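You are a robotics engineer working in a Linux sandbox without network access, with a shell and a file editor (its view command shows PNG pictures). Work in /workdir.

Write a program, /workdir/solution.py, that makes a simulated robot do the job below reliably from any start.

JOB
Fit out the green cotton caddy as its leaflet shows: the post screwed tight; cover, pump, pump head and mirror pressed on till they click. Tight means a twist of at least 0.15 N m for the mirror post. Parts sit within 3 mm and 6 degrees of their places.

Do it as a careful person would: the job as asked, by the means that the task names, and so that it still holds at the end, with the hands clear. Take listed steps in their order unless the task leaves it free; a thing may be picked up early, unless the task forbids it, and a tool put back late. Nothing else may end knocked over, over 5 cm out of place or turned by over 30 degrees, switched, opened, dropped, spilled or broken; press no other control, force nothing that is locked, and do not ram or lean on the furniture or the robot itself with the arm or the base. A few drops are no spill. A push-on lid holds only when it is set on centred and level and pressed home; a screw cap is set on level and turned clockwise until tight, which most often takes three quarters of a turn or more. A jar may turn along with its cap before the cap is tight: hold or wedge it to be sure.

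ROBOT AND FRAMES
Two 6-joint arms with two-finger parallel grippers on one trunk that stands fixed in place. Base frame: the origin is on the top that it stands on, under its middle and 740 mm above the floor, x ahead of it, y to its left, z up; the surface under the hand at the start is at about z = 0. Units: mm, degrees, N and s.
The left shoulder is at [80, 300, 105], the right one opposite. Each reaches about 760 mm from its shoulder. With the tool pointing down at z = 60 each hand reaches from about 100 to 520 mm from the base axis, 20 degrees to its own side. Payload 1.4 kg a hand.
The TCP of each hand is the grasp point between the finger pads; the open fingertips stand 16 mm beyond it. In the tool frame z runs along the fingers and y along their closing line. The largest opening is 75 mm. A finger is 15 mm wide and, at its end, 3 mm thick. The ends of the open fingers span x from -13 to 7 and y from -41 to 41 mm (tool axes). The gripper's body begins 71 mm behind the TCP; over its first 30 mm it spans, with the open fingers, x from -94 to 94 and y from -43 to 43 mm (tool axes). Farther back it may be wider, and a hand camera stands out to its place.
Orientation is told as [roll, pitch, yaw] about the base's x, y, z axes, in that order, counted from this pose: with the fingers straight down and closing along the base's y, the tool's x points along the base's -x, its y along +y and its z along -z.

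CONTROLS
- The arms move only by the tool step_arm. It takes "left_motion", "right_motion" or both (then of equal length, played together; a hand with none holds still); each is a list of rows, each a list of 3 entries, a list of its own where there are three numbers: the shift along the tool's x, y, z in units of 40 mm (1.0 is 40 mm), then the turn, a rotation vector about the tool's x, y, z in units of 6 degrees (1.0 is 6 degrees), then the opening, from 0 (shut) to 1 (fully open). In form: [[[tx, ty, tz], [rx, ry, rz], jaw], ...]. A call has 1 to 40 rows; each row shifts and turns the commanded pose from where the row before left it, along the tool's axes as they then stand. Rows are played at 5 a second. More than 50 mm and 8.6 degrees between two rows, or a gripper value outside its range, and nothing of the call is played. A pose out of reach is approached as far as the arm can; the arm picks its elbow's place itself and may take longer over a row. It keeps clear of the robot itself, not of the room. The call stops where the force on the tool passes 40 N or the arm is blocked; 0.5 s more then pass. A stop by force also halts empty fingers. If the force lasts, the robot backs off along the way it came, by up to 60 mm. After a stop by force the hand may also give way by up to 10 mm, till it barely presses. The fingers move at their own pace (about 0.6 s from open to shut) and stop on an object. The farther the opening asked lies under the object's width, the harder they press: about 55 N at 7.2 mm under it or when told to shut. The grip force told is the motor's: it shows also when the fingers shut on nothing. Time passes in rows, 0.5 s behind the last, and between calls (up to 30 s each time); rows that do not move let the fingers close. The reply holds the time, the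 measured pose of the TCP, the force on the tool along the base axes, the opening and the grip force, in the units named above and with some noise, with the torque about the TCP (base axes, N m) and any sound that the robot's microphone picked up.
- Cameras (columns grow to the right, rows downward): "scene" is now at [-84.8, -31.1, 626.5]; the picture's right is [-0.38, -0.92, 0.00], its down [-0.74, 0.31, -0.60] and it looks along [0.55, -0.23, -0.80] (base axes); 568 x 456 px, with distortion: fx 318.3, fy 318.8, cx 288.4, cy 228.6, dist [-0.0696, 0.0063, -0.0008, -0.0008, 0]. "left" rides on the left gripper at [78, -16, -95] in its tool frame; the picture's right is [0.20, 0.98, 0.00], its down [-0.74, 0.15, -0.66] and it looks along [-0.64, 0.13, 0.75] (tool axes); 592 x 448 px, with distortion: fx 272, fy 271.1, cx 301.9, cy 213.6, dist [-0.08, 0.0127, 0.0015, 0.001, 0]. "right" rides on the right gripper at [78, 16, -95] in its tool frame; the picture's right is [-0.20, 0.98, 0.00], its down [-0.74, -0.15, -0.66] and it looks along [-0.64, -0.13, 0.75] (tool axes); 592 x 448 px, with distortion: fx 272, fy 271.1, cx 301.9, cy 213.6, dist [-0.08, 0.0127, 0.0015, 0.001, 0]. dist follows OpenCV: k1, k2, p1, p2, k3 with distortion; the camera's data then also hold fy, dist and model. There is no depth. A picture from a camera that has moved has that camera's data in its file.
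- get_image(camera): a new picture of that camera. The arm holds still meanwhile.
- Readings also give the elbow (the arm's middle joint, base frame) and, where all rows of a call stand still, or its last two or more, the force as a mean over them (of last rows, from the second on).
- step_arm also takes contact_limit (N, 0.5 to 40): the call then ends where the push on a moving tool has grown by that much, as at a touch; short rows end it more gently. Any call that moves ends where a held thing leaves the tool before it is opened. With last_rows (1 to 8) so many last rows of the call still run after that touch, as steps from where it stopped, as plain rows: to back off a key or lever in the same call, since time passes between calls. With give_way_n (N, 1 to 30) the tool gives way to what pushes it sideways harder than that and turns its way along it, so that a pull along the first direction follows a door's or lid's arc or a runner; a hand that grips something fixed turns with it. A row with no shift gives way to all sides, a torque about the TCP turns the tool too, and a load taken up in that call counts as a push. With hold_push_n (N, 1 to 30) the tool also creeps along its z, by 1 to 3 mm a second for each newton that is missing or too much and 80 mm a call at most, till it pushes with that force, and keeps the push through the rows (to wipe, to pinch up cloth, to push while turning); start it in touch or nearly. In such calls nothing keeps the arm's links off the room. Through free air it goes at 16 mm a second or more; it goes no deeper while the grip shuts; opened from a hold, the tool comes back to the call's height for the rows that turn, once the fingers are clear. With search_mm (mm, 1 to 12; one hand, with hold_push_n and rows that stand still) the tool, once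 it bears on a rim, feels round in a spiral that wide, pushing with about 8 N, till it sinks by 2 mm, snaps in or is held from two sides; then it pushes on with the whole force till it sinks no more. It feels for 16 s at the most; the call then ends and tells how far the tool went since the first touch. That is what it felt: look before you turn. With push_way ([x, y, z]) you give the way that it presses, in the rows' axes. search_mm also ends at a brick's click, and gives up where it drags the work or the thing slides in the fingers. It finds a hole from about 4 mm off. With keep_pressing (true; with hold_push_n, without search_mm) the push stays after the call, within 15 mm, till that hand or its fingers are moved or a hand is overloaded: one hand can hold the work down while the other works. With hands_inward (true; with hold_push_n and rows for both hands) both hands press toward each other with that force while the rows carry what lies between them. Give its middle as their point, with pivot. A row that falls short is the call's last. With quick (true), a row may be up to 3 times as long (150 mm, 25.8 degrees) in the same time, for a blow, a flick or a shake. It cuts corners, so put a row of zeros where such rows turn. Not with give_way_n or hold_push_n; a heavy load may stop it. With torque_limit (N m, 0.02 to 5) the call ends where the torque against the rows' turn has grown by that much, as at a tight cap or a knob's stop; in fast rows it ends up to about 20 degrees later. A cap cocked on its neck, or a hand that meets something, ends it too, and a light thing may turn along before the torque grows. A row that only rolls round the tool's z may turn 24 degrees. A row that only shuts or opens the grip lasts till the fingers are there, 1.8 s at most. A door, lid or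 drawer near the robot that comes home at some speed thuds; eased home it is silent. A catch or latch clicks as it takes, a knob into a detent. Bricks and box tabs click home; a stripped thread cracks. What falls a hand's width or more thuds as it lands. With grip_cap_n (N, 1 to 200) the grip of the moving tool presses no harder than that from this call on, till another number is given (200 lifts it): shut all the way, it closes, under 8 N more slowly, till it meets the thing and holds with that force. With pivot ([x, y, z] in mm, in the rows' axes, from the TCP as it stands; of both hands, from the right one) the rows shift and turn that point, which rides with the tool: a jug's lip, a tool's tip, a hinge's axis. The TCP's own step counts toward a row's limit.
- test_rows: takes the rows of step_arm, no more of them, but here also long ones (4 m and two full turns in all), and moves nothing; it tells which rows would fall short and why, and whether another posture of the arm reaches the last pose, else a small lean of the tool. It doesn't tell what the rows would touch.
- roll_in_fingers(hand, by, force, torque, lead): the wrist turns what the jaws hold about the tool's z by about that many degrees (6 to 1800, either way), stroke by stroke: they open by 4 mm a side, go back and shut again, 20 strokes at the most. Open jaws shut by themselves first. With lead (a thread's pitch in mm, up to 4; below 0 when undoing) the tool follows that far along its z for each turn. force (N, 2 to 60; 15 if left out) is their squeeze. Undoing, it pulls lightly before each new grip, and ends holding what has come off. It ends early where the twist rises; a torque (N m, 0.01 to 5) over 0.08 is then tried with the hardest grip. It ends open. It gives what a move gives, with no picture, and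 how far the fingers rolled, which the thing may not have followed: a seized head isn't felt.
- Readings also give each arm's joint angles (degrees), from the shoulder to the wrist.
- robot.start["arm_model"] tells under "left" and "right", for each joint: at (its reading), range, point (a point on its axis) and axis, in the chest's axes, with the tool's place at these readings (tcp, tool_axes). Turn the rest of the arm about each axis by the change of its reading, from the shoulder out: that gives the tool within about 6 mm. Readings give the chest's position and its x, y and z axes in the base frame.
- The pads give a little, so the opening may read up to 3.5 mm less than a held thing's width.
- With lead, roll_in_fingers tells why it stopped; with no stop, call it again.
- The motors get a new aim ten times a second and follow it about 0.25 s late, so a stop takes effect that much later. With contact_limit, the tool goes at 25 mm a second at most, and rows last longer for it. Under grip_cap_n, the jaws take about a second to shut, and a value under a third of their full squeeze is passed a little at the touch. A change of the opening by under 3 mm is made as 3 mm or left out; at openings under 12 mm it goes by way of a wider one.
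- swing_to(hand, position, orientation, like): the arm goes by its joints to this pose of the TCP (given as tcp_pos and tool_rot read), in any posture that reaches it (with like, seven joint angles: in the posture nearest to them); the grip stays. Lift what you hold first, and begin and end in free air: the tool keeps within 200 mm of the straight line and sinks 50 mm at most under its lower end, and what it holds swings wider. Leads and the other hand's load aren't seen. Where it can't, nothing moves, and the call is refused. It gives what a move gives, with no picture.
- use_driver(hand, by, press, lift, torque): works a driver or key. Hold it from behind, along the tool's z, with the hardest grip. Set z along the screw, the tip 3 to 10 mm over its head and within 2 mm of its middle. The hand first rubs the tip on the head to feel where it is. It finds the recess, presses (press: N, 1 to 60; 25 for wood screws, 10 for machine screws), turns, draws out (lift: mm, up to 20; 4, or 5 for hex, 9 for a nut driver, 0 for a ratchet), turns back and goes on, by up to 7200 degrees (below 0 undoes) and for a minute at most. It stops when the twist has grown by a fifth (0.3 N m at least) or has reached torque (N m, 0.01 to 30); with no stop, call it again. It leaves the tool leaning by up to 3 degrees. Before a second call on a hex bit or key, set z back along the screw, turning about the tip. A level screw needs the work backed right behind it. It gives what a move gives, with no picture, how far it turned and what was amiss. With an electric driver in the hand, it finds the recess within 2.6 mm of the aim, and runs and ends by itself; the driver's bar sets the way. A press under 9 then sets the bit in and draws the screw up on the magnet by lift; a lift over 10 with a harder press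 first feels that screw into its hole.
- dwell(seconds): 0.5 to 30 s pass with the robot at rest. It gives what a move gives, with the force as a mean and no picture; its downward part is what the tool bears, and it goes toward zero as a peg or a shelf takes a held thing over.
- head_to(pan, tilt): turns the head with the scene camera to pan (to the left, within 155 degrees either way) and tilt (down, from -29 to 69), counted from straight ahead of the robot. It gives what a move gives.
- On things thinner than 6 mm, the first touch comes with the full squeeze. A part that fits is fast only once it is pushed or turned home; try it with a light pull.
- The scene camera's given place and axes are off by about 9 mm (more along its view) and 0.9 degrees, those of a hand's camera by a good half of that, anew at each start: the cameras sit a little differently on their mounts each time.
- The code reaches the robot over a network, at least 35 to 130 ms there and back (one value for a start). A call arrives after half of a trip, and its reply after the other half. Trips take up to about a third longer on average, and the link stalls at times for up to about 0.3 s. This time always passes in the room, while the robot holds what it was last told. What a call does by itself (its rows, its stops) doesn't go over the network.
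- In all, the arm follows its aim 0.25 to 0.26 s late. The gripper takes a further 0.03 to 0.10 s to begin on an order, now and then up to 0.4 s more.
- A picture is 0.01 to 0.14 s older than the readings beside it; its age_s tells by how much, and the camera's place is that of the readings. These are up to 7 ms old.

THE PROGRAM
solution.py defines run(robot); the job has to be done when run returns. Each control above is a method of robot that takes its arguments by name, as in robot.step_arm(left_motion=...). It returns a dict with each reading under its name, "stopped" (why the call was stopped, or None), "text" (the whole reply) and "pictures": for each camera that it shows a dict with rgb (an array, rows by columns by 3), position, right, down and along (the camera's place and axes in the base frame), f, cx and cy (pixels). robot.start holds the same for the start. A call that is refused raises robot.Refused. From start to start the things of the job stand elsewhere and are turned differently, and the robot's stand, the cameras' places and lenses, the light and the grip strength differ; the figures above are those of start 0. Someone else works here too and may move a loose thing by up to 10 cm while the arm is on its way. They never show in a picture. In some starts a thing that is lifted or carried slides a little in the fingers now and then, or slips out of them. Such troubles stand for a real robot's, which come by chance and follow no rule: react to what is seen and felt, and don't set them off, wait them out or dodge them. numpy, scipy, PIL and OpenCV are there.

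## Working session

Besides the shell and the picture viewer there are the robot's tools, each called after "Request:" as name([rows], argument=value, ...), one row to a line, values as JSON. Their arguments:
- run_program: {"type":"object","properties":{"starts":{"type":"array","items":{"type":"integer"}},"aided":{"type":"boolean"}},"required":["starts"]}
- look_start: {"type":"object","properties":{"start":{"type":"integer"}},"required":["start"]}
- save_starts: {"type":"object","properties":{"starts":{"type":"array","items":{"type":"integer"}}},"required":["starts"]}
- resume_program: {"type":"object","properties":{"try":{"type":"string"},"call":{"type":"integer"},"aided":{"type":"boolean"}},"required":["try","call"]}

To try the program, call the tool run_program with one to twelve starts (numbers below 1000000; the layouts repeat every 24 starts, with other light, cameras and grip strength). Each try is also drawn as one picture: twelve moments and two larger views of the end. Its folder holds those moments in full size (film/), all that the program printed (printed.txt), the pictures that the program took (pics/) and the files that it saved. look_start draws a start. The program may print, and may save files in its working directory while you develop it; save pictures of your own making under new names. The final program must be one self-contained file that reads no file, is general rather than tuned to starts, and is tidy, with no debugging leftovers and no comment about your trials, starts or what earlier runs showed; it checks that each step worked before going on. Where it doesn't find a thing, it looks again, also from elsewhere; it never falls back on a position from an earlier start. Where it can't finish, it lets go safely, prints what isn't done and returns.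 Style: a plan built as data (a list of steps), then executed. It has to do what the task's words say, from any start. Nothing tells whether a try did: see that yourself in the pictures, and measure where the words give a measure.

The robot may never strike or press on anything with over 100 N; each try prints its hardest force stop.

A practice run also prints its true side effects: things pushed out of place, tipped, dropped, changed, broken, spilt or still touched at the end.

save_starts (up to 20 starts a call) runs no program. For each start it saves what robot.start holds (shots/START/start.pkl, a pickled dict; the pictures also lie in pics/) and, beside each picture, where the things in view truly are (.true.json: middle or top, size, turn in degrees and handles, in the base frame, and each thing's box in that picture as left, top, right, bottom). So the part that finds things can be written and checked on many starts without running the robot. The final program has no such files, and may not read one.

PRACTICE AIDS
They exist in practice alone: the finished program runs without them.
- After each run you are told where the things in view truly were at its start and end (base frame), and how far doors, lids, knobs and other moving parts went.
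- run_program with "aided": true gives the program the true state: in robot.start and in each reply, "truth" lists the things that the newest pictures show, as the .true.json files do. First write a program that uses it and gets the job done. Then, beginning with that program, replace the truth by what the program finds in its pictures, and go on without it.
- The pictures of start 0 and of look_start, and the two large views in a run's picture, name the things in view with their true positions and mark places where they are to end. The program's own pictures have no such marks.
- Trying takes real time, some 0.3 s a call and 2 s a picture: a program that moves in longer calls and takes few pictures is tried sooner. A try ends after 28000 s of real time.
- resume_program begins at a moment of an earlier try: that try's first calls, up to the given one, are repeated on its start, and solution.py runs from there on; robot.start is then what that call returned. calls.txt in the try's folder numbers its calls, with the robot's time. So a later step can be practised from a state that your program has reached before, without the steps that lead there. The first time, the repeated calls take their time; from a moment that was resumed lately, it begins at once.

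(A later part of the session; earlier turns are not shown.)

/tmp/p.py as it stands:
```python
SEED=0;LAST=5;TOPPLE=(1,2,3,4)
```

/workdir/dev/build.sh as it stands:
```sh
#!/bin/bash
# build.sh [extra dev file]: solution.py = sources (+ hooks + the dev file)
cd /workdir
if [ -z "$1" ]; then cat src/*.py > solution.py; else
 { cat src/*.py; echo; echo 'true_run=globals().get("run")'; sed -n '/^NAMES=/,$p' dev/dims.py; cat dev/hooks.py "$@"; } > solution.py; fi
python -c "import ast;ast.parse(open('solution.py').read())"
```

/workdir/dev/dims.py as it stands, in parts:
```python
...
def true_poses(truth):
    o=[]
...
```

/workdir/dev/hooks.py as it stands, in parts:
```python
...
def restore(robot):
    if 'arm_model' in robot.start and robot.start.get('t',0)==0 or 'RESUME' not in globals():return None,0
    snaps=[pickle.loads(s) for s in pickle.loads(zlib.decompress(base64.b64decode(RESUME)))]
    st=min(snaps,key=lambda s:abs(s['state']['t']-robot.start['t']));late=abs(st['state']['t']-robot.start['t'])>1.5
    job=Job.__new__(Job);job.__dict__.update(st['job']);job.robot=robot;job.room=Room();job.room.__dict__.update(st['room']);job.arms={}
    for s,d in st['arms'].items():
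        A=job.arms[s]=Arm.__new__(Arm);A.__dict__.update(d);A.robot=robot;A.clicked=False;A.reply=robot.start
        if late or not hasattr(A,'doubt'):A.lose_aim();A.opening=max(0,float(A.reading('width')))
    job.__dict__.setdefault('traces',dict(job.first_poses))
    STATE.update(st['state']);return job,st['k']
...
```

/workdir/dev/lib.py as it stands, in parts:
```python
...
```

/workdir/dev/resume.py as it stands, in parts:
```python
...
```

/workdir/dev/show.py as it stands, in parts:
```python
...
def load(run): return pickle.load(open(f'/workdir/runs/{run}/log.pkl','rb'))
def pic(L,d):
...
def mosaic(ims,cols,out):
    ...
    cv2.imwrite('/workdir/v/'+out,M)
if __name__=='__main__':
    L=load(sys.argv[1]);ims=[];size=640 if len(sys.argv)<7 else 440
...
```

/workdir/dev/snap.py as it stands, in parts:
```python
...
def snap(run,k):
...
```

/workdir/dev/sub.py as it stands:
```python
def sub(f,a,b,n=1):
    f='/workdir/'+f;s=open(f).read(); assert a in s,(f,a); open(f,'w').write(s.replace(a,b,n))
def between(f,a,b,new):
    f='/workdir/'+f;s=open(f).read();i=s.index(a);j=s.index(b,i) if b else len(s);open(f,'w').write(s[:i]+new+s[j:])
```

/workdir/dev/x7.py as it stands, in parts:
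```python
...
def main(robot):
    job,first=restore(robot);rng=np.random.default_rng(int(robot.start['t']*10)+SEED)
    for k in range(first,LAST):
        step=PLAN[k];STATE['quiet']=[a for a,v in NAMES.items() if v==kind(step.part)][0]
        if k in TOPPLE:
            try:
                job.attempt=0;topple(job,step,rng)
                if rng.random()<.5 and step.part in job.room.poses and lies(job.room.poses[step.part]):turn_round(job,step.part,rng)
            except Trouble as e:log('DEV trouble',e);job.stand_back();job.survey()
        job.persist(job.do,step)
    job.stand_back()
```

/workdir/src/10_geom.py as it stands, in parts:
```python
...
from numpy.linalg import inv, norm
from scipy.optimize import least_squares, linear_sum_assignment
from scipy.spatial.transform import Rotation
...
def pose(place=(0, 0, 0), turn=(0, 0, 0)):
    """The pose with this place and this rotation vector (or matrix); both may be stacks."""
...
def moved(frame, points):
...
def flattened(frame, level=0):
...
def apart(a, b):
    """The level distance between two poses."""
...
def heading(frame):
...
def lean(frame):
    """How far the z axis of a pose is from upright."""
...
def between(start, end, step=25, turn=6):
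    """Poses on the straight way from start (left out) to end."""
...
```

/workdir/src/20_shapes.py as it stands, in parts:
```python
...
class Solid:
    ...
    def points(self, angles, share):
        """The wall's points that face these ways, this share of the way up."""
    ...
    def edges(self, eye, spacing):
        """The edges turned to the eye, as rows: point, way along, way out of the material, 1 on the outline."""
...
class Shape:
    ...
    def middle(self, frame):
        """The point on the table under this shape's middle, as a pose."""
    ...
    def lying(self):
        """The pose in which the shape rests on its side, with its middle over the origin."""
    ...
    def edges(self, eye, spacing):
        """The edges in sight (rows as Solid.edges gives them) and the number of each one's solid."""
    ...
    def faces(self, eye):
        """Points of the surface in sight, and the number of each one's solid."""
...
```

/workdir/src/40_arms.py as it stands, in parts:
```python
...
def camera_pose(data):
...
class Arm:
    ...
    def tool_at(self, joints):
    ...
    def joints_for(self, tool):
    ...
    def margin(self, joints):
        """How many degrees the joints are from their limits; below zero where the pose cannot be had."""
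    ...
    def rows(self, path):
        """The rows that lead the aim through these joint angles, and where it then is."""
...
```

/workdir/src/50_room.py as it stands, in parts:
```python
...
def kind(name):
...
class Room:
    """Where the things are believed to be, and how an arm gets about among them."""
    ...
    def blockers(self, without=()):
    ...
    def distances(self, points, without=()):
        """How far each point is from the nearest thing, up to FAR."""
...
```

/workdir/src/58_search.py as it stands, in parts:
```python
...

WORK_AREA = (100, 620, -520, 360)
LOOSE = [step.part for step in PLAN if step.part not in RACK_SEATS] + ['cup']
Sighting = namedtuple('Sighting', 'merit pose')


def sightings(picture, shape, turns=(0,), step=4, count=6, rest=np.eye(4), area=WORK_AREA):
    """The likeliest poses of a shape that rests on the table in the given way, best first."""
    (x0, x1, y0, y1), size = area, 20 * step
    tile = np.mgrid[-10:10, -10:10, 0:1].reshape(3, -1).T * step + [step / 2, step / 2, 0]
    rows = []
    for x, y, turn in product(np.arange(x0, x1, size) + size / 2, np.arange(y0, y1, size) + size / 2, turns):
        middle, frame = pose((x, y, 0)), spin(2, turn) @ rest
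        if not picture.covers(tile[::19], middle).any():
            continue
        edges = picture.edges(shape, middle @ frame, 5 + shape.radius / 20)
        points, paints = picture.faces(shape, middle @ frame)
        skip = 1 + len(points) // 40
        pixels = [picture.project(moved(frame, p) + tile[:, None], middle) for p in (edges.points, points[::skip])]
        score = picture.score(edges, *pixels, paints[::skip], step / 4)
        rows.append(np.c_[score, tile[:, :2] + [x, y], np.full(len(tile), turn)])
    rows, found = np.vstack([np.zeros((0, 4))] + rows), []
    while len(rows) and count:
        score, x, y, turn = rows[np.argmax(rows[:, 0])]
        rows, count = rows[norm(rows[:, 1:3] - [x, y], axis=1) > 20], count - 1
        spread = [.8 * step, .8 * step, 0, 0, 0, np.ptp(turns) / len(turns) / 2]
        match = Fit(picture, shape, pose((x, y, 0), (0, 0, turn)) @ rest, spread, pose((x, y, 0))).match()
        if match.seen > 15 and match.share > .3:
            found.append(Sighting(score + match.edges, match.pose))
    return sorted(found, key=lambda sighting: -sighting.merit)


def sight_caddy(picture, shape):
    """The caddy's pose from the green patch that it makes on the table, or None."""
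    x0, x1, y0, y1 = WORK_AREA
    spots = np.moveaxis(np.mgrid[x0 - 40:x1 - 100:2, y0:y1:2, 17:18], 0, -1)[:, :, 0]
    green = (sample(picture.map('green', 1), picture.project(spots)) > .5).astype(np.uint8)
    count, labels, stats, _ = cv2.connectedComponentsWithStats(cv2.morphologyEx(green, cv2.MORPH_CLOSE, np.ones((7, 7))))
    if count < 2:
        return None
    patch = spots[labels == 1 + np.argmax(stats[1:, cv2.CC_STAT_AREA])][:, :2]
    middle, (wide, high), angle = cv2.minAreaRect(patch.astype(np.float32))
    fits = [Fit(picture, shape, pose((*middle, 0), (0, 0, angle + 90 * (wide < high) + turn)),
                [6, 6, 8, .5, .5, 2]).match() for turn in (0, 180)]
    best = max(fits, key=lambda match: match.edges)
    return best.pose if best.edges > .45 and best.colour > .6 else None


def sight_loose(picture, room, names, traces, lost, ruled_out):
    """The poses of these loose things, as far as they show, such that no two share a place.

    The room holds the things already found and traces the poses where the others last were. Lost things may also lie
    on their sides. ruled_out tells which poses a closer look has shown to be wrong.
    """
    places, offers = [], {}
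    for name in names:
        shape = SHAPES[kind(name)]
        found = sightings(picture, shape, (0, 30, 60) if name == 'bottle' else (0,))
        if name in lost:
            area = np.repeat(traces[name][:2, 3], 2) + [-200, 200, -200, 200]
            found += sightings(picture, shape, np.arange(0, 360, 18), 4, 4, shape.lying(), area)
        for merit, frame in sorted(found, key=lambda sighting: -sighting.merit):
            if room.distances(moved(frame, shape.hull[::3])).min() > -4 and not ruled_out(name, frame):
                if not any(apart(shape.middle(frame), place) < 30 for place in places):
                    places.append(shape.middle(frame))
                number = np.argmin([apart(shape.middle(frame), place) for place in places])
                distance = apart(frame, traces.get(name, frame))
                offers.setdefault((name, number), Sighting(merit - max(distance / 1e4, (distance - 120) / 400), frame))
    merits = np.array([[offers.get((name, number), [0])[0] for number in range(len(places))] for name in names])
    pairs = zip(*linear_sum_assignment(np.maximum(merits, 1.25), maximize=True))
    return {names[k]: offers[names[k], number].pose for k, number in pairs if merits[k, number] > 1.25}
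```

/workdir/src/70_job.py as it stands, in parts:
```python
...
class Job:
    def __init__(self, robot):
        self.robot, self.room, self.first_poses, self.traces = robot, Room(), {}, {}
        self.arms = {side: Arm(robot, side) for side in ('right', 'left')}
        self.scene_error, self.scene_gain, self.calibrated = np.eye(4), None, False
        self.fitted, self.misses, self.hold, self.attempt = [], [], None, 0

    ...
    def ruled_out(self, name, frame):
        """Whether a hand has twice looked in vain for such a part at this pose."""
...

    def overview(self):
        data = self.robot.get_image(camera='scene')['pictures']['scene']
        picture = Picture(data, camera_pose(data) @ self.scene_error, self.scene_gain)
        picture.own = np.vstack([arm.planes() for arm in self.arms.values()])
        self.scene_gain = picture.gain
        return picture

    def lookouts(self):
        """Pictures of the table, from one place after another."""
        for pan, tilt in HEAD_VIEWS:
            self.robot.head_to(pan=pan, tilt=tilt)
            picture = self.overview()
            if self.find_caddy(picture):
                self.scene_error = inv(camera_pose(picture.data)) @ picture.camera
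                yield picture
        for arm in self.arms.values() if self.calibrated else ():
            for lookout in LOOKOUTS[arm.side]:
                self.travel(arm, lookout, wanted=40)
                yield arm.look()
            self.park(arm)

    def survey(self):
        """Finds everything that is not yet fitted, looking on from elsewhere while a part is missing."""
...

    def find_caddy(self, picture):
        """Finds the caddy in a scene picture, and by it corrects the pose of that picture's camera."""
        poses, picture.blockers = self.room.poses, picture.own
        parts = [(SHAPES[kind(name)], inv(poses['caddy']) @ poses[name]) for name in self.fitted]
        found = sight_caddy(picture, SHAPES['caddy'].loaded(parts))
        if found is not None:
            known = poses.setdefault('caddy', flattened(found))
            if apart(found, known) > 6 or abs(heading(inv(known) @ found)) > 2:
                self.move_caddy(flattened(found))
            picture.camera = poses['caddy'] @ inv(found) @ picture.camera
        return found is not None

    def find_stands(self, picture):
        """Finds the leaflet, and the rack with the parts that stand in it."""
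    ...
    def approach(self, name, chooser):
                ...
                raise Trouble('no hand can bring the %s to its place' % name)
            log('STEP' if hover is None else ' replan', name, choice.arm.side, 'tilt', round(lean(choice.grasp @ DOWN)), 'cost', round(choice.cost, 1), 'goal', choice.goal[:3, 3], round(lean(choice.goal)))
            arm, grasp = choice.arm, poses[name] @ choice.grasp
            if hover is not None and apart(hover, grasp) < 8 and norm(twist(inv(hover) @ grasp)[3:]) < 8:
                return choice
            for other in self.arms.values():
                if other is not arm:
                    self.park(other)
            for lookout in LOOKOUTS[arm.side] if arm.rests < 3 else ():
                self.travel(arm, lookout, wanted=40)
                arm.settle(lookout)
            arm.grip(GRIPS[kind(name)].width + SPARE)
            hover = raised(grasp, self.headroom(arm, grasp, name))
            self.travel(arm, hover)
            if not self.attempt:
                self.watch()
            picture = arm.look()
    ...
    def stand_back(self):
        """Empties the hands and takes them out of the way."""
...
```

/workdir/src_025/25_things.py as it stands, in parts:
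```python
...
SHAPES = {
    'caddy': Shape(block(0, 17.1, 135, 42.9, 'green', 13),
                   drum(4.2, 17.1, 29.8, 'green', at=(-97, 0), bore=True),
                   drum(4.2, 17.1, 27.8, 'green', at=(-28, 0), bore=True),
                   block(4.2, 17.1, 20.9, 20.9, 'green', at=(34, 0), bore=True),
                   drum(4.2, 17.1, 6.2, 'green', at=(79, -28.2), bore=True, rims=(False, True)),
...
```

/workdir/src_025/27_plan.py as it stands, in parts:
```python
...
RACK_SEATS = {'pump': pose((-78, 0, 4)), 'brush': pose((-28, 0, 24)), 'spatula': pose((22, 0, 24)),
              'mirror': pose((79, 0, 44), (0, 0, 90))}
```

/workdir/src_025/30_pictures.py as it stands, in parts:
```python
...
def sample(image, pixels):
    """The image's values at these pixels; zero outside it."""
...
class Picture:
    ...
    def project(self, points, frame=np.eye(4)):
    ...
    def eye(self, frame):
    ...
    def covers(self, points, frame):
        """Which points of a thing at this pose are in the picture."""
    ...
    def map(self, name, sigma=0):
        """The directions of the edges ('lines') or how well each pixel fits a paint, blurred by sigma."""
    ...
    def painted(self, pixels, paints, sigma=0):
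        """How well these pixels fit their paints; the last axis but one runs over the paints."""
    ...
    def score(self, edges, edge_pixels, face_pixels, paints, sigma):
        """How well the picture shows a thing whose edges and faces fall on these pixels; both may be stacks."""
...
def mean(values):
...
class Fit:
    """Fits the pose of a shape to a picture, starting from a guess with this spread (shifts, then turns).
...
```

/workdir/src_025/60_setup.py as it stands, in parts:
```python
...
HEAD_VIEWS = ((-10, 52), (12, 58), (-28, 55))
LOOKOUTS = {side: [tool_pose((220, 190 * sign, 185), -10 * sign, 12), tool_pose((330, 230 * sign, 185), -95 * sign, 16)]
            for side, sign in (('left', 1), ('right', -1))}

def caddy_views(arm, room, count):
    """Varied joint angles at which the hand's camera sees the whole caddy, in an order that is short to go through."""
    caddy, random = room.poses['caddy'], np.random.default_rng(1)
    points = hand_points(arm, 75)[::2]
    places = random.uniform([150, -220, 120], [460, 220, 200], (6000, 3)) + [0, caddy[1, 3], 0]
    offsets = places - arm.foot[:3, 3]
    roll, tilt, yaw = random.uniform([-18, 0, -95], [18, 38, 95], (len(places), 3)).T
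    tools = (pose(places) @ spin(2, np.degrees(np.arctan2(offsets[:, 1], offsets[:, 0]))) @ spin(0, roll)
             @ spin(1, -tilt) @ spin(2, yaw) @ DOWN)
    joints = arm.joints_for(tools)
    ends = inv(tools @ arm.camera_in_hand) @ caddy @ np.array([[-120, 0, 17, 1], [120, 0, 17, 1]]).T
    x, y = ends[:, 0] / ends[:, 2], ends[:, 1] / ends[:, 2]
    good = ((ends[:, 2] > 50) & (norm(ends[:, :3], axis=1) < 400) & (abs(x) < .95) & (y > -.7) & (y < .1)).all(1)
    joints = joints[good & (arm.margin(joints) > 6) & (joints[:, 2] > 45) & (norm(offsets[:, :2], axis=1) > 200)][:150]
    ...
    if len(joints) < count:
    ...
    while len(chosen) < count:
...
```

```bash
cd /workdir; grep -v "^  File\|^    " runs/027_start36/out.txt | cut -c1-220 | head -50; cd dev; python - <<'E'
from snap import *
for run in('025_start36','025_start37','025_start39','024_start24'):
  L,room,arms,S=snap(run,1)
  for s,A in arms.items():print(run,s,[(round(float(A.margin(A.joints_for(l))),1),A.joints_for(l).round()) for l in LOOKOUTS[s]])
E
```

```text
[117 240] STEP post right tilt 0 cost 2.1 goal [ 293.9 -174.4   22.4] 0
[134 274]   part pump [ 3.  -0.4 -0.1  0.   0.   0. ] [0.58, 0.77, 0.05, 117.0, 0.88]
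[134 274]   part brush [ 2.7 -0.7 -0.1 -0.2  0.1  0. ] [0.64, 0.71, 0.32, 96.0, 0.79]
[134 274]   part spatula [ 1.6 -0.4  0.1  3.2  0.5 -0.8] [0.74, 0.89, 0.0, 64.0, 0.76]
[134 274]   part post [ 1.9 -0.  -0.1  0.   0.   0. ] [0.63, 0.99, 0.0, 180.0, 1.0]
[134 274]  replan post right tilt 0 cost 2.1 goal [ 293.9 -174.4   22.4] 0
[136 277]   part post [-0.1  0.6 -0.2  0.   0.   0. ] [0.54, 0.99, 0.0, 192.0, 1.0]
[138 279]   part post [ 0.2  1.  -0.1  0.   0.   0. ] [0.59, 0.94, 0.0, 229.0, 1.0]
[138 279]   grasp off [-0.4 -0.5 -0.2 -0.1 -0.4  0. ]
[141 283]   width 21.3 30.9
[143 284]   held [-1.8  0.4  0.5 -0.4 -0.1 -0. ] [0.53, 0.86] wide [-2.   0.5  0.4 -0.5 -0.3 -0. ] 0.54 21.3
[154 308]   on seat post [ 0.5  0.   0.9  0.   0.  -0. ] [0.22, 0.0, 0.54, 70.0, 0.9]
[154 308] SURVEY missing ['post'] cadd 0 leaf -1 rack -1 pump 2 brus 1 spat 2 mirr 2 dish 1 pot 2 bott 5 tube 3 pads 5 pads 5 bund 2 cove 308 head 2 lid 3 cup -1
[156 320]   on seat post [-0.3  0.2  0.1  0.   0.   0. ] [0.22, 0.0, 0.55, 68.0, 0.87]
[156 320] SURVEY missing ['post'] cadd 0 leaf -1 rack -1 pump 10 brus 9 spat 7 mirr 10 dish 1 pot 11 bott 14 tube 12 pads 14 pads 14 bund 11 cove 304 head 10 lid 13 cup -1
[158 326]   on seat post [-0.3  0.1 -0.1  0.   0.   0. ] [0.23, 0.0, 0.55, 69.0, 0.88]
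[158 326] SURVEY missing ['post'] cadd 0 leaf -1 rack -1 pump 9 brus 9 spat 9 mirr 7 dish 1 pot 6 bott 4 tube 6 pads 4 pads 4 bund 6 cove 309 head 8 lid 6 cup -1
[160 335]   on seat post [ 0.6 -0.1 -1.5  0.   0.   0. ] [0.16, 0.01, 0.54, 129.0, 0.87]
[160 335] SURVEY missing ['post'] cadd 0 leaf -1 rack -1 pump 9 brus 9 spat 9 mirr 7 dish 1 pot 6 bott 4 tube 6 pads 4 pads 4 bund 6 cove 309 head 8 lid 6 cup -1
[164 344]   on seat post [ 0.4  0.1 -2.5  0.   0.   0. ] [0.13, 0.01, 0.01, 129.0, 0.86]
[164 344] SURVEY missing ['post'] cadd 0 leaf -1 rack -1 pump 9 brus 9 spat 9 mirr 7 dish 1 pot 6 bott 4 tube 6 pads 4 pads 4 bund 6 cove 309 head 8 lid 6 cup -1
[168 358]   on seat post [0. 0. 0. 0. 0. 0.] [0.0, 0.0, 0.0, 0.0, 0.0]
[168 358] SURVEY missing ['post'] cadd 0 leaf -1 rack -1 pump 9 brus 9 spat 9 mirr 7 dish 1 pot 6 bott 4 tube 6 pads 4 pads 4 bund 6 cove 309 head 8 lid 6 cup -1
[168 358] DEV trouble a pose is out of the left hand's reach
[172 366]   on seat post [0.3 0.1 0.7 0.  0.  0. ] [0.2, 0.0, 0.56, 71.0, 0.91]
[172 366] SURVEY missing ['post'] cadd 0 leaf -1 rack -1 pump 2 brus 2 spat 2 mirr 2 dish 1 pot 2 bott 5 tube 3 pads 5 pads 5 bund 3 cove 309 head 2 lid 3 cup -1
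[174 378]   on seat post [0.3 0.2 1.4 0.  0.  0. ] [0.19, 0.0, 0.55, 70.0, 0.9]
[174 378] SURVEY missing ['post'] cadd 0 leaf -1 rack -1 pump 9 brus 9 spat 7 mirr 9 dish 1 pot 11 bott 13 tube 12 pads 15 pads 14 bund 11 cove 304 head 10 lid 12 cup -1
[176 384]   on seat post [-0.6  0.4  1.2  0.   0.   0. ] [0.24, 0.0, 0.55, 71.0, 0.91]
[176 384] SURVEY missing ['post'] cadd 0 leaf -1 rack -1 pump 9 brus 9 spat 9 mirr 7 dish 1 pot 6 bott 4 tube 6 pads 4 pads 4 bund 6 cove 309 head 8 lid 5 cup -1
[178 392]   on seat post [ 0.6 -0.2 -2.1  0.   0.   0. ] [0.15, 0.02, 0.55, 127.0, 0.85]
[178 392] SURVEY missing ['post'] cadd 0 leaf -1 rack -1 pump 9 brus 9 spat 9 mirr 7 dish 1 pot 6 bott 4 tube 6 pads 4 pads 4 bund 6 cove 309 head 8 lid 5 cup -1
[182 402]   on seat post [ 0.4  0.2 -2.6  0.   0.   0. ] [0.12, 0.01, 0.01, 130.0, 0.86]
[182 402] SURVEY missing ['post'] cadd 0 leaf -1 rack -1 pump 9 brus 9 spat 9 mirr 7 dish 1 pot 6 bott 4 tube 6 pads 4 pads 4 bund 6 cove 309 head 8 lid 5 cup -1
[186 415]   on seat post [0. 0. 0. 0. 0. 0.] [0.0, 0.0, 0.0, 0.0, 0.0]
[186 415] SURVEY missing ['post'] cadd 0 leaf -1 rack -1 pump 9 brus 9 spat 9 mirr 7 dish 1 pot 6 bott 4 tube 6 pads 4 pads 4 bund 6 cove 309 head 8 lid 5 cup -1
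[186 415] Traceback (most recent call last):
<run_path>.Trouble: a pose is out of the left hand's reach

During handling of the above exception, another exception occurred:

Traceback (most recent call last):
<run_path>.Trouble: a pose is out of the left hand's reach

[186 415] real s 114
025_start36 right [(5.1, array([ 39., -15., 103.,  83.,  94.,  28.])), (0.3, array([ 18.,   1.,  88.,  88.,  73., -77.]))]
025_start36 left [(5.6, array([-29., -20., 106.,  82.,  88., -16.])), (-1.2, array([-10.,   0.,  89.,  89., 108.,  88.]))]
025_start37 right [(7.5, array([ 29., -15., 102.,  80.,  92.,  19.])), (-0.3, array([ 12.,   5.,  84.,  88.,  72., -83.]))]
025_start37 left [(9.3, array([-33., -17., 103.,  79.,  87., -22.])), (3.2, array([-13.,   2.,  87.,  85., 108.,  82.]))]
025_start39 right [(7.6, array([ 39., -22., 106.,  80.,  96.,  29.])), (4.0, array([ 15.,  -5.,  93.,  84.,  75., -79.]))]
025_start39 left [(5.6, array([-34., -18., 105.,  82.,  89., -24.])), (-0.0, array([-13.,  -0.,  90.,  88., 109.,  81.]))]
024_start24 right [(7.1, array([ 34., -14., 102.,  81.,  92.,  26.])), (0.7, array([ 15.,   3.,  86.,  87.,  72., -78.]))]
024_start24 left [(7.6, array([-27., -19., 105.,  80.,  89., -23.])), (0.4, array([ -9.,   1.,  88.,  88., 109.,  80.]))]
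```

```bash
cd /workdir; grep -h "SURVEY" runs/025_start36/out.txt | cut -c1-200; cd dev; python show.py 027_start36 154 156 158 160 2>&1 | tail -3; python - <<'E'
from show import *
L=load('027_start36')
ims=[cv2.imdecode(p['data']['rgb'],1)[:,:,::-1] for p in L['pics'] if p['n'] in(154,156,158,160)]
mosaic([cv2.resize(i,None,fx=1.15,fy=1.15) for i in ims],2,'s.png')
for f in L['fits']:
    if f['n'] in(154,156,158) and f['name'] in('post','cover','hand'):print(f['n'],f['name'],f['match'][0][:3,3],round(lean(f['match'][0])),np.round(f['match'][1:],2))
E
```

```text
[8 12] SURVEY missing [] cadd 0 leaf -1 rack -1 pump 1 brus 1 spat 4 mirr 2 dish 1 post 1 pot 2 bott 3 tube 1 pads 3 pads 3 bund 1 cove 310 head 1 lid 1 cup -1
[387 715] SURVEY missing [] cadd 0 leaf -1 rack -1 pump 2 brus 2 spat 4 mirr 5 dish 1 post 1 pot 1 bott 1 tube 0 pads 1 pads 1 bund 1 cove 2 head 3 lid 1 cup -1
    im=draw(p,[(SHAPES[k],g['match'][0]) for k,g in F.items()],3,25 if nm else 0,size)
                ~~~~~~^^^
KeyError: 'hand'
154 hand [291.2  -76.67   0.78] 0 [  0.58   0.53   0.   256.     1.  ]
154 hand [291.11 -76.1    0.69] 0 [  0.82   0.73   0.   252.     1.  ]
154 post [ 436.17 -378.12    0.  ] 0 [ 0.29  0.    0.9  39.    0.53]
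154 post [472.77 143.15   0.  ] 0 [ 0.4   0.65  0.09 73.    1.  ]
154 post [ 418.21 -363.65    0.  ] 0 [ 0.57  0.21  0.29 24.    0.33]
154 post [492.42 134.04   0.  ] 0 [ 0.3   0.59  0.26 72.    1.  ]
154 post [435.98 119.32   0.  ] 0 [ 0.26  0.42  0.09 72.    1.  ]
154 post [ 379.28 -374.46    0.  ] 0 [0.25 0.   1.   8.   0.11]
154 post [ 422.63 -366.9    11.85] 91 [ 0.53  0.08  0.43 19.    0.34]
154 post [ 268.37 -241.28   11.85] 91 [ 0.61  0.92  0.02 68.    1.  ]
154 post [  81.   -428.62   11.85] 91 [0.26 0.   0.23 8.   0.11]
154 post [ 485.41 -410.87   11.85] 91 [ 0.6   0.26  0.38 15.    0.2 ]
154 cover [393.09 122.86   0.  ] 0 [ 0.52  0.68  0.33 38.    1.  ]
154 cover [221.22 196.37   0.  ] 0 [ 0.39  0.69  0.31 42.    1.  ]
154 cover [238.45 124.66   0.  ] 0 [ 0.54  0.86  0.14 43.    1.  ]
154 cover [240.55 207.41   0.  ] 0 [ 0.4   0.78  0.22 40.    1.  ]
154 cover [ 492.67 -170.39    0.  ] 0 [ 0.71  0.79  0.22 34.    1.  ]
154 cover [419.92 128.49   0.  ] 0 [ 0.4   0.75  0.15 38.    1.  ]
154 post [ 293.86 -174.98   23.27] 0 [ 0.22  0.    0.54 70.    0.9 ]
156 hand [298.58 -67.95   0.9 ] 0 [  0.6    0.53   0.   252.     1.  ]
156 hand [298.46 -67.33   0.61] 0 [  0.83   0.72   0.   255.     1.  ]
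156 post [479.37 152.01   0.  ] 0 [ 0.45  0.45  0.14 51.    0.7 ]
156 post [ 435.06 -370.13    0.  ] 0 [ 0.34  0.37  0.47 34.    0.47]
156 post [ 418.87 -358.      0.  ] 0 [ 0.44  0.83  0.02 27.    0.38]
156 post [495.72 144.21   0.  ] 0 [ 0.35  0.26  0.54 39.    0.53]
156 post [442.25 345.98   0.  ] 0 [ 0.47  0.58  0.27 75.    1.  ]
156 post [ 455.63 -383.03    0.  ] 0 [ 0.29  0.45  0.48 28.    0.39]
156 post [ 437.93 -367.5    11.85] 91 [ 0.46  0.72  0.14 21.    0.39]
156 post [  82.73 -415.93   11.85] 91 [ 0.28  0.    0.01 13.    0.19]
156 post [ 273.57 -233.33   11.85] 91 [ 0.6   0.95  0.02 68.    1.  ]
156 post [ 492.56 -416.17   11.85] 91 [ 0.5   0.86  0.01 17.    0.24]
156 post [ 299.61 -166.88   22.5 ] 0 [ 0.22  0.    0.55 68.    0.87]
158 hand [284.91 -78.75  -0.97] 0 [  0.56   0.51   0.   224.     0.87]
158 hand [284.84 -77.34  -1.24] 0 [  0.83   0.71   0.   217.     0.87]
158 post [ 415.69 -366.33    0.  ] 0 [ 0.46  0.4   0.41 23.    0.31]
158 post [462.55 141.72   0.  ] 0 [ 0.43  0.69  0.06 67.    0.92]
158 post [ 404.33 -356.62    0.  ] 0 [ 0.46  0.33  0.5  21.    0.28]
158 post [482.62 132.84   0.  ] 0 [ 0.29  0.42  0.38 52.    0.71]
158 post [428.91 330.57   0.  ] 0 [ 0.4   0.51  0.37 73.    1.  ]
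158 post [ 437.79 -379.81    0.  ] 0 [ 0.3   0.    0.96 43.    0.57]
158 post [ 418.12 -375.21   11.85] 91 [ 0.45  0.42  0.36 23.    0.4 ]
158 post [  74.64 -424.55   11.85] 91 [0. 0. 0. 0. 0.]
158 post [ 271.83 -374.3    11.85] 91 [ 0.43  0.    0.83 54.    0.66]
158 post [ 480.44 -408.04   11.85] 91 [ 0.55  0.63  0.21 15.    0.2 ]
158 post [ 286.14 -176.88   22.33] 0 [ 0.23  0.    0.55 69.    0.88]
```

View /workdir/v/s.png

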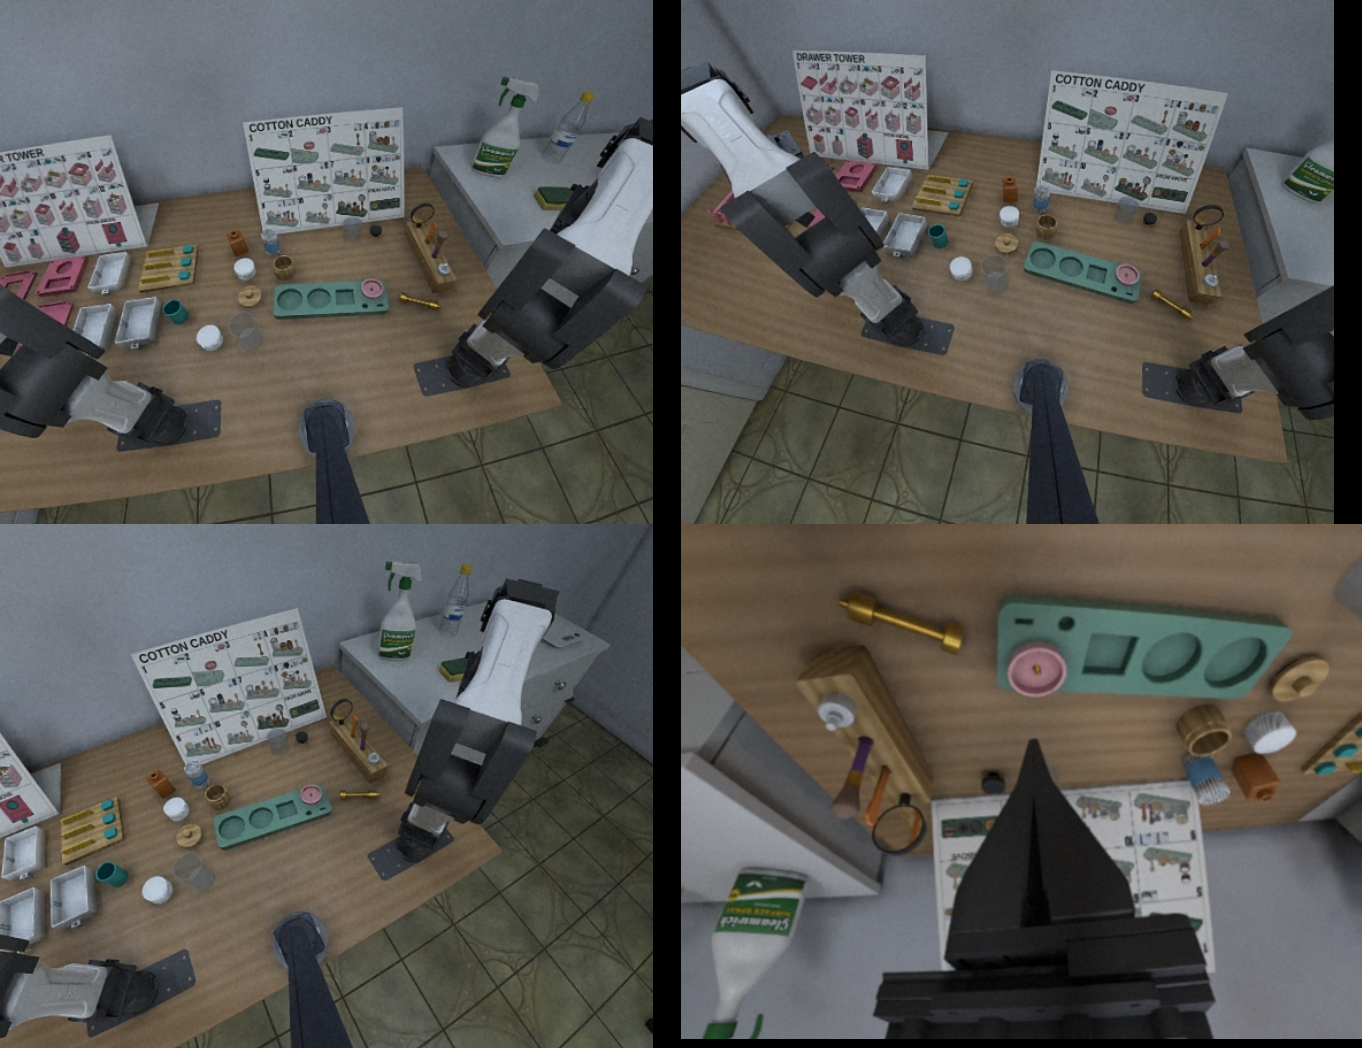

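```bash
cd /workdir/dev; cat > m1.py <<'E'
from show import *
from multiprocessing import Pool
def features(p,shape,T):
    f=Fit(p,shape,T,[1,1,0,0,0,0]);e,_=f.edges(4);pts,paints=f.faces();px=p.project(pts,T)
    nx,ny=e.normals.T;lines=mean((sample(p.map('lines',1),e.pixels)*np.c_[nx*nx-ny*ny,2*nx*ny]).sum(-1))
    out=(e.pixels+3*e.normals)[e.outline];return lines,mean(p.painted(out,e.paints[e.outline],.5)),p.score(e,e.pixels,px,paints,1)
def one(run):
    L=load(run);f=next(f for f in L['fits'] if f['name']=='dish');p=pic(L,f['pics'][0]);tp=true_poses(p.truth);rows=[]
    C=pickle.loads(pickle.dumps([g for g in L['fits'] if g['n']==f['n']][:2]));C=flattened(max(C,key=lambda g:g['match'][1])['match'][0]);E=C@inv(dict(tp)['caddy'])
    for sort in sorted(set(map(kind,LOOSE))-{'cup'}):
        sh=SHAPES[sort];M=[];old=Fit.match
        Fit.match=lambda s:(M.append(old(s)),M[-1])[1]
        S=sightings(p,sh,(0,30,60) if sort=='bottle' else (0,));Fit.match=old
        for merit,T in S:
            m=next(m for m in M if m.pose is T);d={n:min(apart(T,E@U) for k,U in tp if k==n) for n,_ in tp};near=min(d,key=d.get)
            rows.append(dict(run=run,sort=sort,true=d.get(sort,99)<12,near=near,d=d[near],xy=T[:2,3],coarse=merit-m.edges,edges=m.edges,colour=m.colour,bare=m.bare,share=m.share,f=features(p,sh,T)))
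    return rows
if __name__=='__main__':
    runs=[r.split('/')[-1] for r in sorted(glob.glob('/workdir/runs/02[0145]_*')) if '024_start34' not in r]
    pickle.dump(sum(Pool(2).map(one,runs),[]),open('m1.pkl','wb'));print(len(runs))
E
OMP_NUM_THREADS=1 python m1.py; cat > m2.py <<'E'
import pickle,numpy as np,collections
R=pickle.load(open('m1.pkl','rb'))
F={'old':lambda r:r['coarse']+r['edges'],'new':lambda r:r['f'][2]+r['edges'],'ecs':lambda r:1.5*r['edges']+.7*(r['colour']-.7*r['f'][1])}
for n,f in F.items():
  print(n)
  for s in sorted({r['sort'] for r in R}):
    T=sorted(f(r) for r in R if r['sort']==s and r['true']);Fa=sorted((-f(r),r['near'] if r['d']<45 else '-',round(r['d'])) for r in R if r['sort']==s and not r['true'])
    print('  %-7s'%s,len(T),np.round(T[:3],2),round(np.median(T),2),' false',[(round(-a,2),b,c) for a,b,c in Fa[:3]],'elsewhere',[round(-a,2) for a,b,c in Fa if b=='-'][:2])
E
python m2.py | sed 's/np.float64//g'
```

```text
39
old
  bottle  67 [0.87 0.89 0.89] 1.71  false [((1.15), 'bottle', 16), ((1.15), 'bottle', 19), ((1.14), 'bottle', 15)] elsewhere [(0.93), (0.92)]
  bundle  40 [1.09 1.36 1.37] 1.62  false [((1.25), 'pads', 20), ((1.23), 'bundle', 15), ((1.22), 'pads', 19)] elsewhere [(1.21), (1.18)]
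  cover   39 [1.54 1.6  1.64] 1.9  false [((1.75), 'tube', 14), ((1.73), 'tube', 18), ((1.72), 'pads', 17)] elsewhere [(1.49), (1.47)]
  dish    39 [2.01 2.02 2.02] 2.09  false [((1.28), 'pads', 11), ((1.26), 'pads', 9), ((1.22), 'pads', 10)] elsewhere [(1.15), (1.14)]
  head    39 [1.79 1.87 1.88] 2.06  false [((1.27), '-', 97), ((1.26), '-', 102), ((1.24), '-', 175)] elsewhere [(1.27), (1.26)]
  lid     48 [0.9 1.  1. ] 1.95  false [((1.57), 'pot', 2), ((1.56), 'pot', 5), ((1.52), 'pot', 3)] elsewhere [(1.12), (1.11)]
  pads    92 [1.42 1.43 1.45] 2.41  false [((1.68), 'cover', 22), ((1.65), 'cover', 19), ((1.64), 'cover', 22)] elsewhere [(1.45), (1.36)]
  post    44 [0.78 0.78 0.86] 1.72  false [((0.99), 'bottle', 28), ((0.99), 'bottle', 26), ((0.98), 'bottle', 28)] elsewhere [(0.88), (0.87)]
  pot     41 [1.19 1.22 1.58] 1.73  false [((1.63), 'lid', 16), ((1.58), 'lid', 17), ((1.57), 'lid', 17)] elsewhere [(0.98)]
  tube    42 [1.18 1.22 1.22] 1.61  false [((1.53), '-', 193), ((1.52), '-', 125), ((1.52), 'pads', 44)] elsewhere [(1.53), (1.52)]
new
  bottle  67 [1.09 1.13 1.15] 1.84  false [((1.41), 'bottle', 15), ((1.41), 'bottle', 17), ((1.4), 'bottle', 19)] elsewhere [(0.9), (0.89)]
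  bundle  40 [1.37 1.38 1.38] 1.63  false [((1.91), '-', 175), ((1.88), '-', 106), ((1.71), '-', 184)] elsewhere [(1.91), (1.88)]
  cover   39 [1.56 1.62 1.64] 1.94  false [((1.77), 'tube', 18), ((1.76), 'pads', 17), ((1.74), 'tube', 14)] elsewhere [(1.53), (1.51)]
  dish    39 [2.01 2.02 2.02] 2.1  false [((1.29), 'pads', 11), ((1.28), 'pads', 9), ((1.24), 'pads', 10)] elsewhere [(1.17), (1.13)]
  head    39 [1.85 1.88 1.94] 2.08  false [((1.42), '-', 175), ((1.27), '-', 102), ((1.25), '-', 97)] elsewhere [(1.42), (1.27)]
  lid     48 [1.09 1.21 1.26] 2.02  false [((1.75), 'pump', 17), ((1.74), 'pump', 10), ((1.7), 'pump', 10)] elsewhere [(1.1), (1.07)]
  pads    92 [2.17 2.19 2.23] 2.47  false [((1.84), '-', 55), ((1.7), 'cover', 22), ((1.67), 'cover', 19)] elsewhere [(1.84), (1.43)]
  post    44 [0.95 0.96 1.07] 1.77  false [((1.37), 'post', 13), ((0.99), 'bottle', 28), ((0.98), 'spatula', 19)] elsewhere [(0.84), (0.84)]
  pot     41 [1.56 1.57 1.58] 1.74  false [((1.67), 'lid', 16), ((1.61), 'lid', 17), ((1.6), 'lid', 14)] elsewhere [(1.02)]
  tube    42 [1.46 1.47 1.48] 1.64  false [((2.39), '-', 193), ((2.11), '-', 125), ((1.78), '-', 108)] elsewhere [(2.39), (2.11)]
ecs
  bottle  67 [1.13 1.14 1.15] 1.67  false [((1.39), 'bottle', 17), ((1.36), 'bottle', 19), ((1.31), 'bottle', 17)] elsewhere [(0.66), (0.62)]
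  bundle  40 [1.21 1.22 1.26] 1.42  false [((1.34), '-', 106), ((1.31), '-', 175), ((1.27), '-', 119)] elsewhere [(1.34), (1.31)]
  cover   39 [1.33 1.38 1.41] 1.54  false [((1.5), 'tube', 18), ((1.48), 'tube', 14), ((1.47), 'tube', 20)] elsewhere [(1.27), (1.22)]
  dish    39 [1.63 1.63 1.64] 1.67  false [((0.78), 'bottle', 34), ((0.76), 'pot', 32), ((0.75), 'pot', 24)] elsewhere [(0.74), (0.71)]
  head    39 [1.43 1.44 1.5 ] 1.64  false [((1.18), '-', 175), ((0.96), '-', 119), ((0.6), '-', 97)] elsewhere [(1.18), (0.96)]
  lid     48 [0.96 1.02 1.09] 1.69  false [((1.47), 'pot', 3), ((1.47), 'pot', 3), ((1.46), 'pot', 5)] elsewhere [(1.12), (1.1)]
  pads    92 [1.62 1.68 1.71] 1.9  false [((1.72), '-', 55), ((1.4), 'cover', 41), ((1.38), '-', 49)] elsewhere [(1.72), (1.38)]
  post    44 [1.05 1.08 1.19] 1.72  false [((1.35), 'post', 13), ((1.08), 'spatula', 19), ((1.07), 'bottle', 28)] elsewhere [(0.92), (0.91)]
  pot     41 [1.36 1.36 1.39] 1.51  false [((1.37), 'lid', 16), ((1.36), 'lid', 16), ((1.33), 'lid', 15)] elsewhere [(0.58)]
  tube    42 [1.17 1.23 1.23] 1.37  false [((1.85), '-', 193), ((1.74), '-', 125), ((1.59), '-', 105)] elsewhere [(1.85), (1.74)]
```

```bash
cd /workdir/dev; python -c "import scipy;print(scipy.__version__)"; python - <<'E'
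import pickle,numpy as np
R=pickle.load(open('m1.pkl','rb'))
for s in('tube','cover','pads','bundle','head'):
    print(s,[(r['run'][-2:],r['xy'].round().astype(int).tolist(),round(float(r['coarse']+r['edges']),2),round(float(r['edges']),2),round(float(r['share']),1)) for r in sorted((r for r in R if r['sort']==s and not r['true'] and r['d']>40),key=lambda r:-r['coarse']-r['edges'])[:6]])
    T=[r for r in R if r['sort']==s and r['true']];print('   true',np.min([r['xy'] for r in T],0).round(),np.max([r['xy'] for r in T],0).round(),'edges',np.percentile([r['edges'] for r in T],[0,10,50]).round(2))
E
```

```text
1.16.1
tube [('32', [123, 357], 1.53, 0.77, 0.3), ('26', [134, -366], 1.52, 0.75, 0.3), ('18', [322, 172], 1.52, 0.5, 1.0), ('48', [554, 33], 1.51, 0.7, 0.7), ('t2', [274, -498], 1.45, 0.56, 1.0), ('40', [263, -506], 1.44, 0.49, 0.8)]
   true [155.  30.] [313. 169.] edges [0.45 0.48 0.52]
cover [('t8', [286, -508], 1.49, 0.56, 1.0), ('t8', [286, -509], 1.47, 0.53, 1.0), ('41', [296, -504], 1.43, 0.55, 1.0), ('36', [292, -521], 1.35, 0.52, 1.0), ('43', [286, -498], 1.23, 0.4, 1.0)]
   true [ 361. -313.] [492. -63.] edges [0.63 0.65 0.7 ]
pads [('37', [537, 140], 1.45, 0.71, 0.6), ('41', [536, -143], 1.36, 0.57, 1.0), ('18', [489, -90], 1.36, 0.58, 1.0), ('t8', [283, -505], 1.34, 0.47, 1.0), ('t8', [523, 85], 1.33, 0.53, 1.0), ('t8', [522, 85], 1.32, 0.52, 1.0)]
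   true [142. -27.] [481. 266.] edges [0.67 0.77 0.83]
bundle [('32', [133, 353], 1.21, 0.49, 0.4), ('26', [138, -354], 1.18, 0.47, 0.4), ('36', [124, 339], 1.16, 0.5, 0.3), ('39', [136, -359], 1.16, 0.5, 0.3), ('48', [282, 210], 1.09, 0.34, 1.0), ('t0', [286, 189], 1.09, 0.33, 1.0)]
   true [ 423. -126.] [509. 145.] edges [0.53 0.56 0.62]
head [('24', [314, 197], 1.27, 0.4, 1.0), ('29', [307, 201], 1.26, 0.39, 1.0), ('41', [216, -470], 1.24, 0.47, 0.7), ('33', [325, 226], 1.19, 0.36, 1.0), ('25', [331, 211], 1.19, 0.38, 1.0), ('t0', [316, 206], 1.18, 0.35, 1.0)]
   true [ 371. -370.] [ 503. -140.] edges [0.62 0.72 0.77]
```

```bash
cd /workdir; cat > /tmp/e.py <<'E'
exec(open('/workdir/dev/sub.py').read())
sub('src/10_geom.py',"import least_squares, linear_sum_assignment","import LinearConstraint, least_squares, milp")
f='src/58_search.py'
sub(f,"WORK_AREA = (100, 620, -520, 360)","WORK_AREA = (100, 620, -460, 360)")
between(f,"def sightings(","def sight_caddy",'''def sightings(picture, shape, turns=(0,), step=4, count=6, rest=np.eye(4), area=WORK_AREA):
    """The likeliest poses of a shape that rests on the table in the given way, best first."""
    (x0, x1, y0, y1), size, sigma = area, 20 * step, step * picture.data['f'] / picture.camera[2, 3] / 2
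    tile = np.mgrid[-10:10, -10:10, 0:1].reshape(3, -1).T * step + [step / 2, step / 2, 0]

    def scores(frame, shifts):
        edges, (points, paints) = picture.edges(shape, frame, 5 + shape.radius / 20), picture.faces(shape, frame)
        skip = 1 + len(points) // 40
        pixels = [picture.project(moved(frame, spots) + shifts[:, None]) for spots in (edges.points, points[::skip])]
        return picture.score(edges, *pixels, paints[::skip], sigma)

    rows, found = np.zeros((0, 4)), []
    for x, y, turn in product(np.arange(x0, x1, size) + size / 2, np.arange(y0, y1, size) + size / 2, turns):
        if picture.covers(tile[::19], pose((x, y, 0))).any():
            score = scores(pose((x, y, 0), (0, 0, turn)) @ rest, tile)
            rows = np.vstack([rows, np.c_[score, tile[:, :2] + [x, y], np.full(len(tile), turn)]])
    while len(rows) and count:
        _, x, y, turn = rows[np.argmax(rows[:, 0])]
        rows, count = rows[norm(rows[:, 1:3] - [x, y], axis=1) > 20], count - 1
        spread = [.8 * step, .8 * step, 0, 0, 0, np.ptp(turns) / len(turns) / 2]
        match = Fit(picture, shape, pose((x, y, 0), (0, 0, turn)) @ rest, spread, pose((x, y, 0))).match()
        if match.seen > 15 and match.share > .45:
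            found.append(Sighting(scores(match.pose, np.zeros((1, 3)))[0] + match.edges, match.pose))
    return sorted(found, key=lambda sighting: -sighting.merit)


''')
between(f,"    places, offers = [], {}",None,'''    offers = []
    for name in names:
        shape = SHAPES[kind(name)]
        found = sightings(picture, shape, (0, 30, 60) if name == 'bottle' else (0,))
        if name in lost:
            area = np.repeat(traces[name][:2, 3], 2) + [-200, 200, -200, 200]
            found += sightings(picture, shape, np.arange(0, 360, 15), 4, 10, shape.lying(), area)
        for merit, frame in found:
            distance = apart(frame, traces.get(name, frame))
            gain = merit - 1.25 - max(distance / 1e4, (distance - 120) / 400)
            if gain > 0 and room.distances(moved(frame, shape.hull[::3])).min() > -4 and not ruled_out(name, frame):
                offers.append(Offer(name, frame, gain, shape.middle(frame), shape.radius))
    if not offers:
        return {}
    clashes = np.array([[a.name == b.name or apart(a.middle, b.middle) < .85 * (a.radius + b.radius)
                         for a in offers] for b in offers])
    limit = LinearConstraint(clashes + np.eye(len(offers)) * (len(offers) - 1), ub=len(offers))
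    taken = milp([-offer.gain for offer in offers], constraints=limit, integrality=1).x
    return {offer.name: offer.pose for offer, share in zip(offers, taken) if share > .5}


''')
sub(f,"Sighting = namedtuple('Sighting', 'merit pose')\n","Sighting = namedtuple('Sighting', 'merit pose')\nOffer = namedtuple('Offer', 'name pose gain middle radius')\n")
f='src/60_setup.py'
between(f,"LOOKOUTS =","\n\ndef caddy_views",'''LOOKOUTS = {'left': np.array([[-30, -18, 104, 76, 89, -22], [-12, 0, 89, 76, 108, 82]], float),     # joint angles
            'right': np.array([[30, -18, 104, 76, 91, 22], [12, 0, 89, 76, 72, -82]], float)}
''')
f='src/70_job.py'
sub(f,"for lookout in LOOKOUTS[arm.side]:","for lookout in arm.tool_at(LOOKOUTS[arm.side]):")
sub(f,"for lookout in LOOKOUTS[arm.side] if","for lookout in arm.tool_at(LOOKOUTS[arm.side]) if")
sub(f,"""        for pan, tilt in HEAD_VIEWS:
            self.robot.head_to(pan=pan, tilt=tilt)
            picture = self.overview()
            if self.find_caddy(picture):
                self.scene_error = inv(camera_pose(picture.data)) @ picture.camera
                yield picture
""","""        for view in HEAD_VIEWS:
            picture, usual = self.overview(view), view == HEAD_VIEWS[0]
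            if self.find_caddy(picture, 6 if usual else 30):
                if usual:
                    self.scene_error = inv(camera_pose(picture.data)) @ picture.camera
                yield picture
""")
sub(f,"""    def overview(self):
""","""    def overview(self, view=HEAD_VIEWS[0]):
        if view != self.view:
            self.view = pan, tilt = view
            self.robot.head_to(pan=pan, tilt=tilt)
""")
sub(f,"self.scene_error, self.scene_gain, self.calibrated = np.eye(4), None, False","self.view, self.scene_error, self.scene_gain, self.calibrated = None, np.eye(4), None, False")
sub(f,"def find_caddy(self, picture):","def find_caddy(self, picture, tolerance):")
sub(f,"if apart(found, known) > 6 or abs(heading(inv(known) @ found)) > 2:","if apart(found, known) > tolerance or abs(heading(inv(known) @ found)) > tolerance / 3:")
sub('dev/hooks.py',"    job.__dict__.setdefault('traces'","    job.__dict__.setdefault('view',None);job.__dict__.setdefault('traces'")
E
python /tmp/e.py; cd dev; cat > m3.py <<'E'
from show import *
from multiprocessing import Pool
def one(run):
    L=load(run);f=next(f for f in L['fits'] if f['name']=='dish');p=pic(L,f['pics'][0]);tp=true_poses(p.truth);t=time.time()
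    C=flattened(max([g for g in L['fits'] if g['n']==f['n']][:2],key=lambda g:g['match'][1])['match'][0]);E=C@inv(dict(tp)['caddy'])
    job=Job.__new__(Job);job.room=Room(caddy=C);job.fitted=[];job.misses=[];p.own=p.blockers[:14];job.find_stands(p);p.blockers=np.vstack([p.own,job.room.blockers()])
    job.room.poses.update(sight_loose(p,job.room,LOOSE,{},[],job.ruled_out))
    e={n:min([apart(F,E@T) for k,T in tp if k==kind(n)],default=-1) for n,F in job.room.poses.items()}
    return run,[n for n in LOOSE+list(RACK_SEATS)+['leaflet'] if n not in e],{n:round(d) for n,d in e.items() if d>7},round(time.time()-t)
if __name__=='__main__':
    runs=[r.split('/')[-1] for r in sorted(glob.glob('/workdir/runs/02[0145]_*')) if '024_start34' not in r]
    R=Pool(2).map(one,runs);print(len(R),max(r[3] for r in R))
    for r in R:
        if r[1] or r[2]:print(r)
E
OMP_NUM_THREADS=1 python m3.py
```

```text
39 28
('020_start3', [], {'bottle': 10}, 24)
('024_start25', [], {'head': 8}, 25)
```

```bash
cd /workdir; python - <<'E'
exec(open('/workdir/dev/sub.py').read())
sub('dev/x7.py',"    for k in range(first,LAST):","    job.traces.pop('cover');job.first_poses.pop('cover');job.stand_back();job.survey()\n    for k in range(first,LAST):")
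E
dev/build.sh dev/x7.py /tmp/p.py;  python dev/resume.py 025_start36:1 025_start37:1
```

```text
025_start36 ['116 240.2 s step_arm', '117 240.3 s get_image']
025_start37 ['138 264.3 s step_arm', '139 264.3 s get_image']
```

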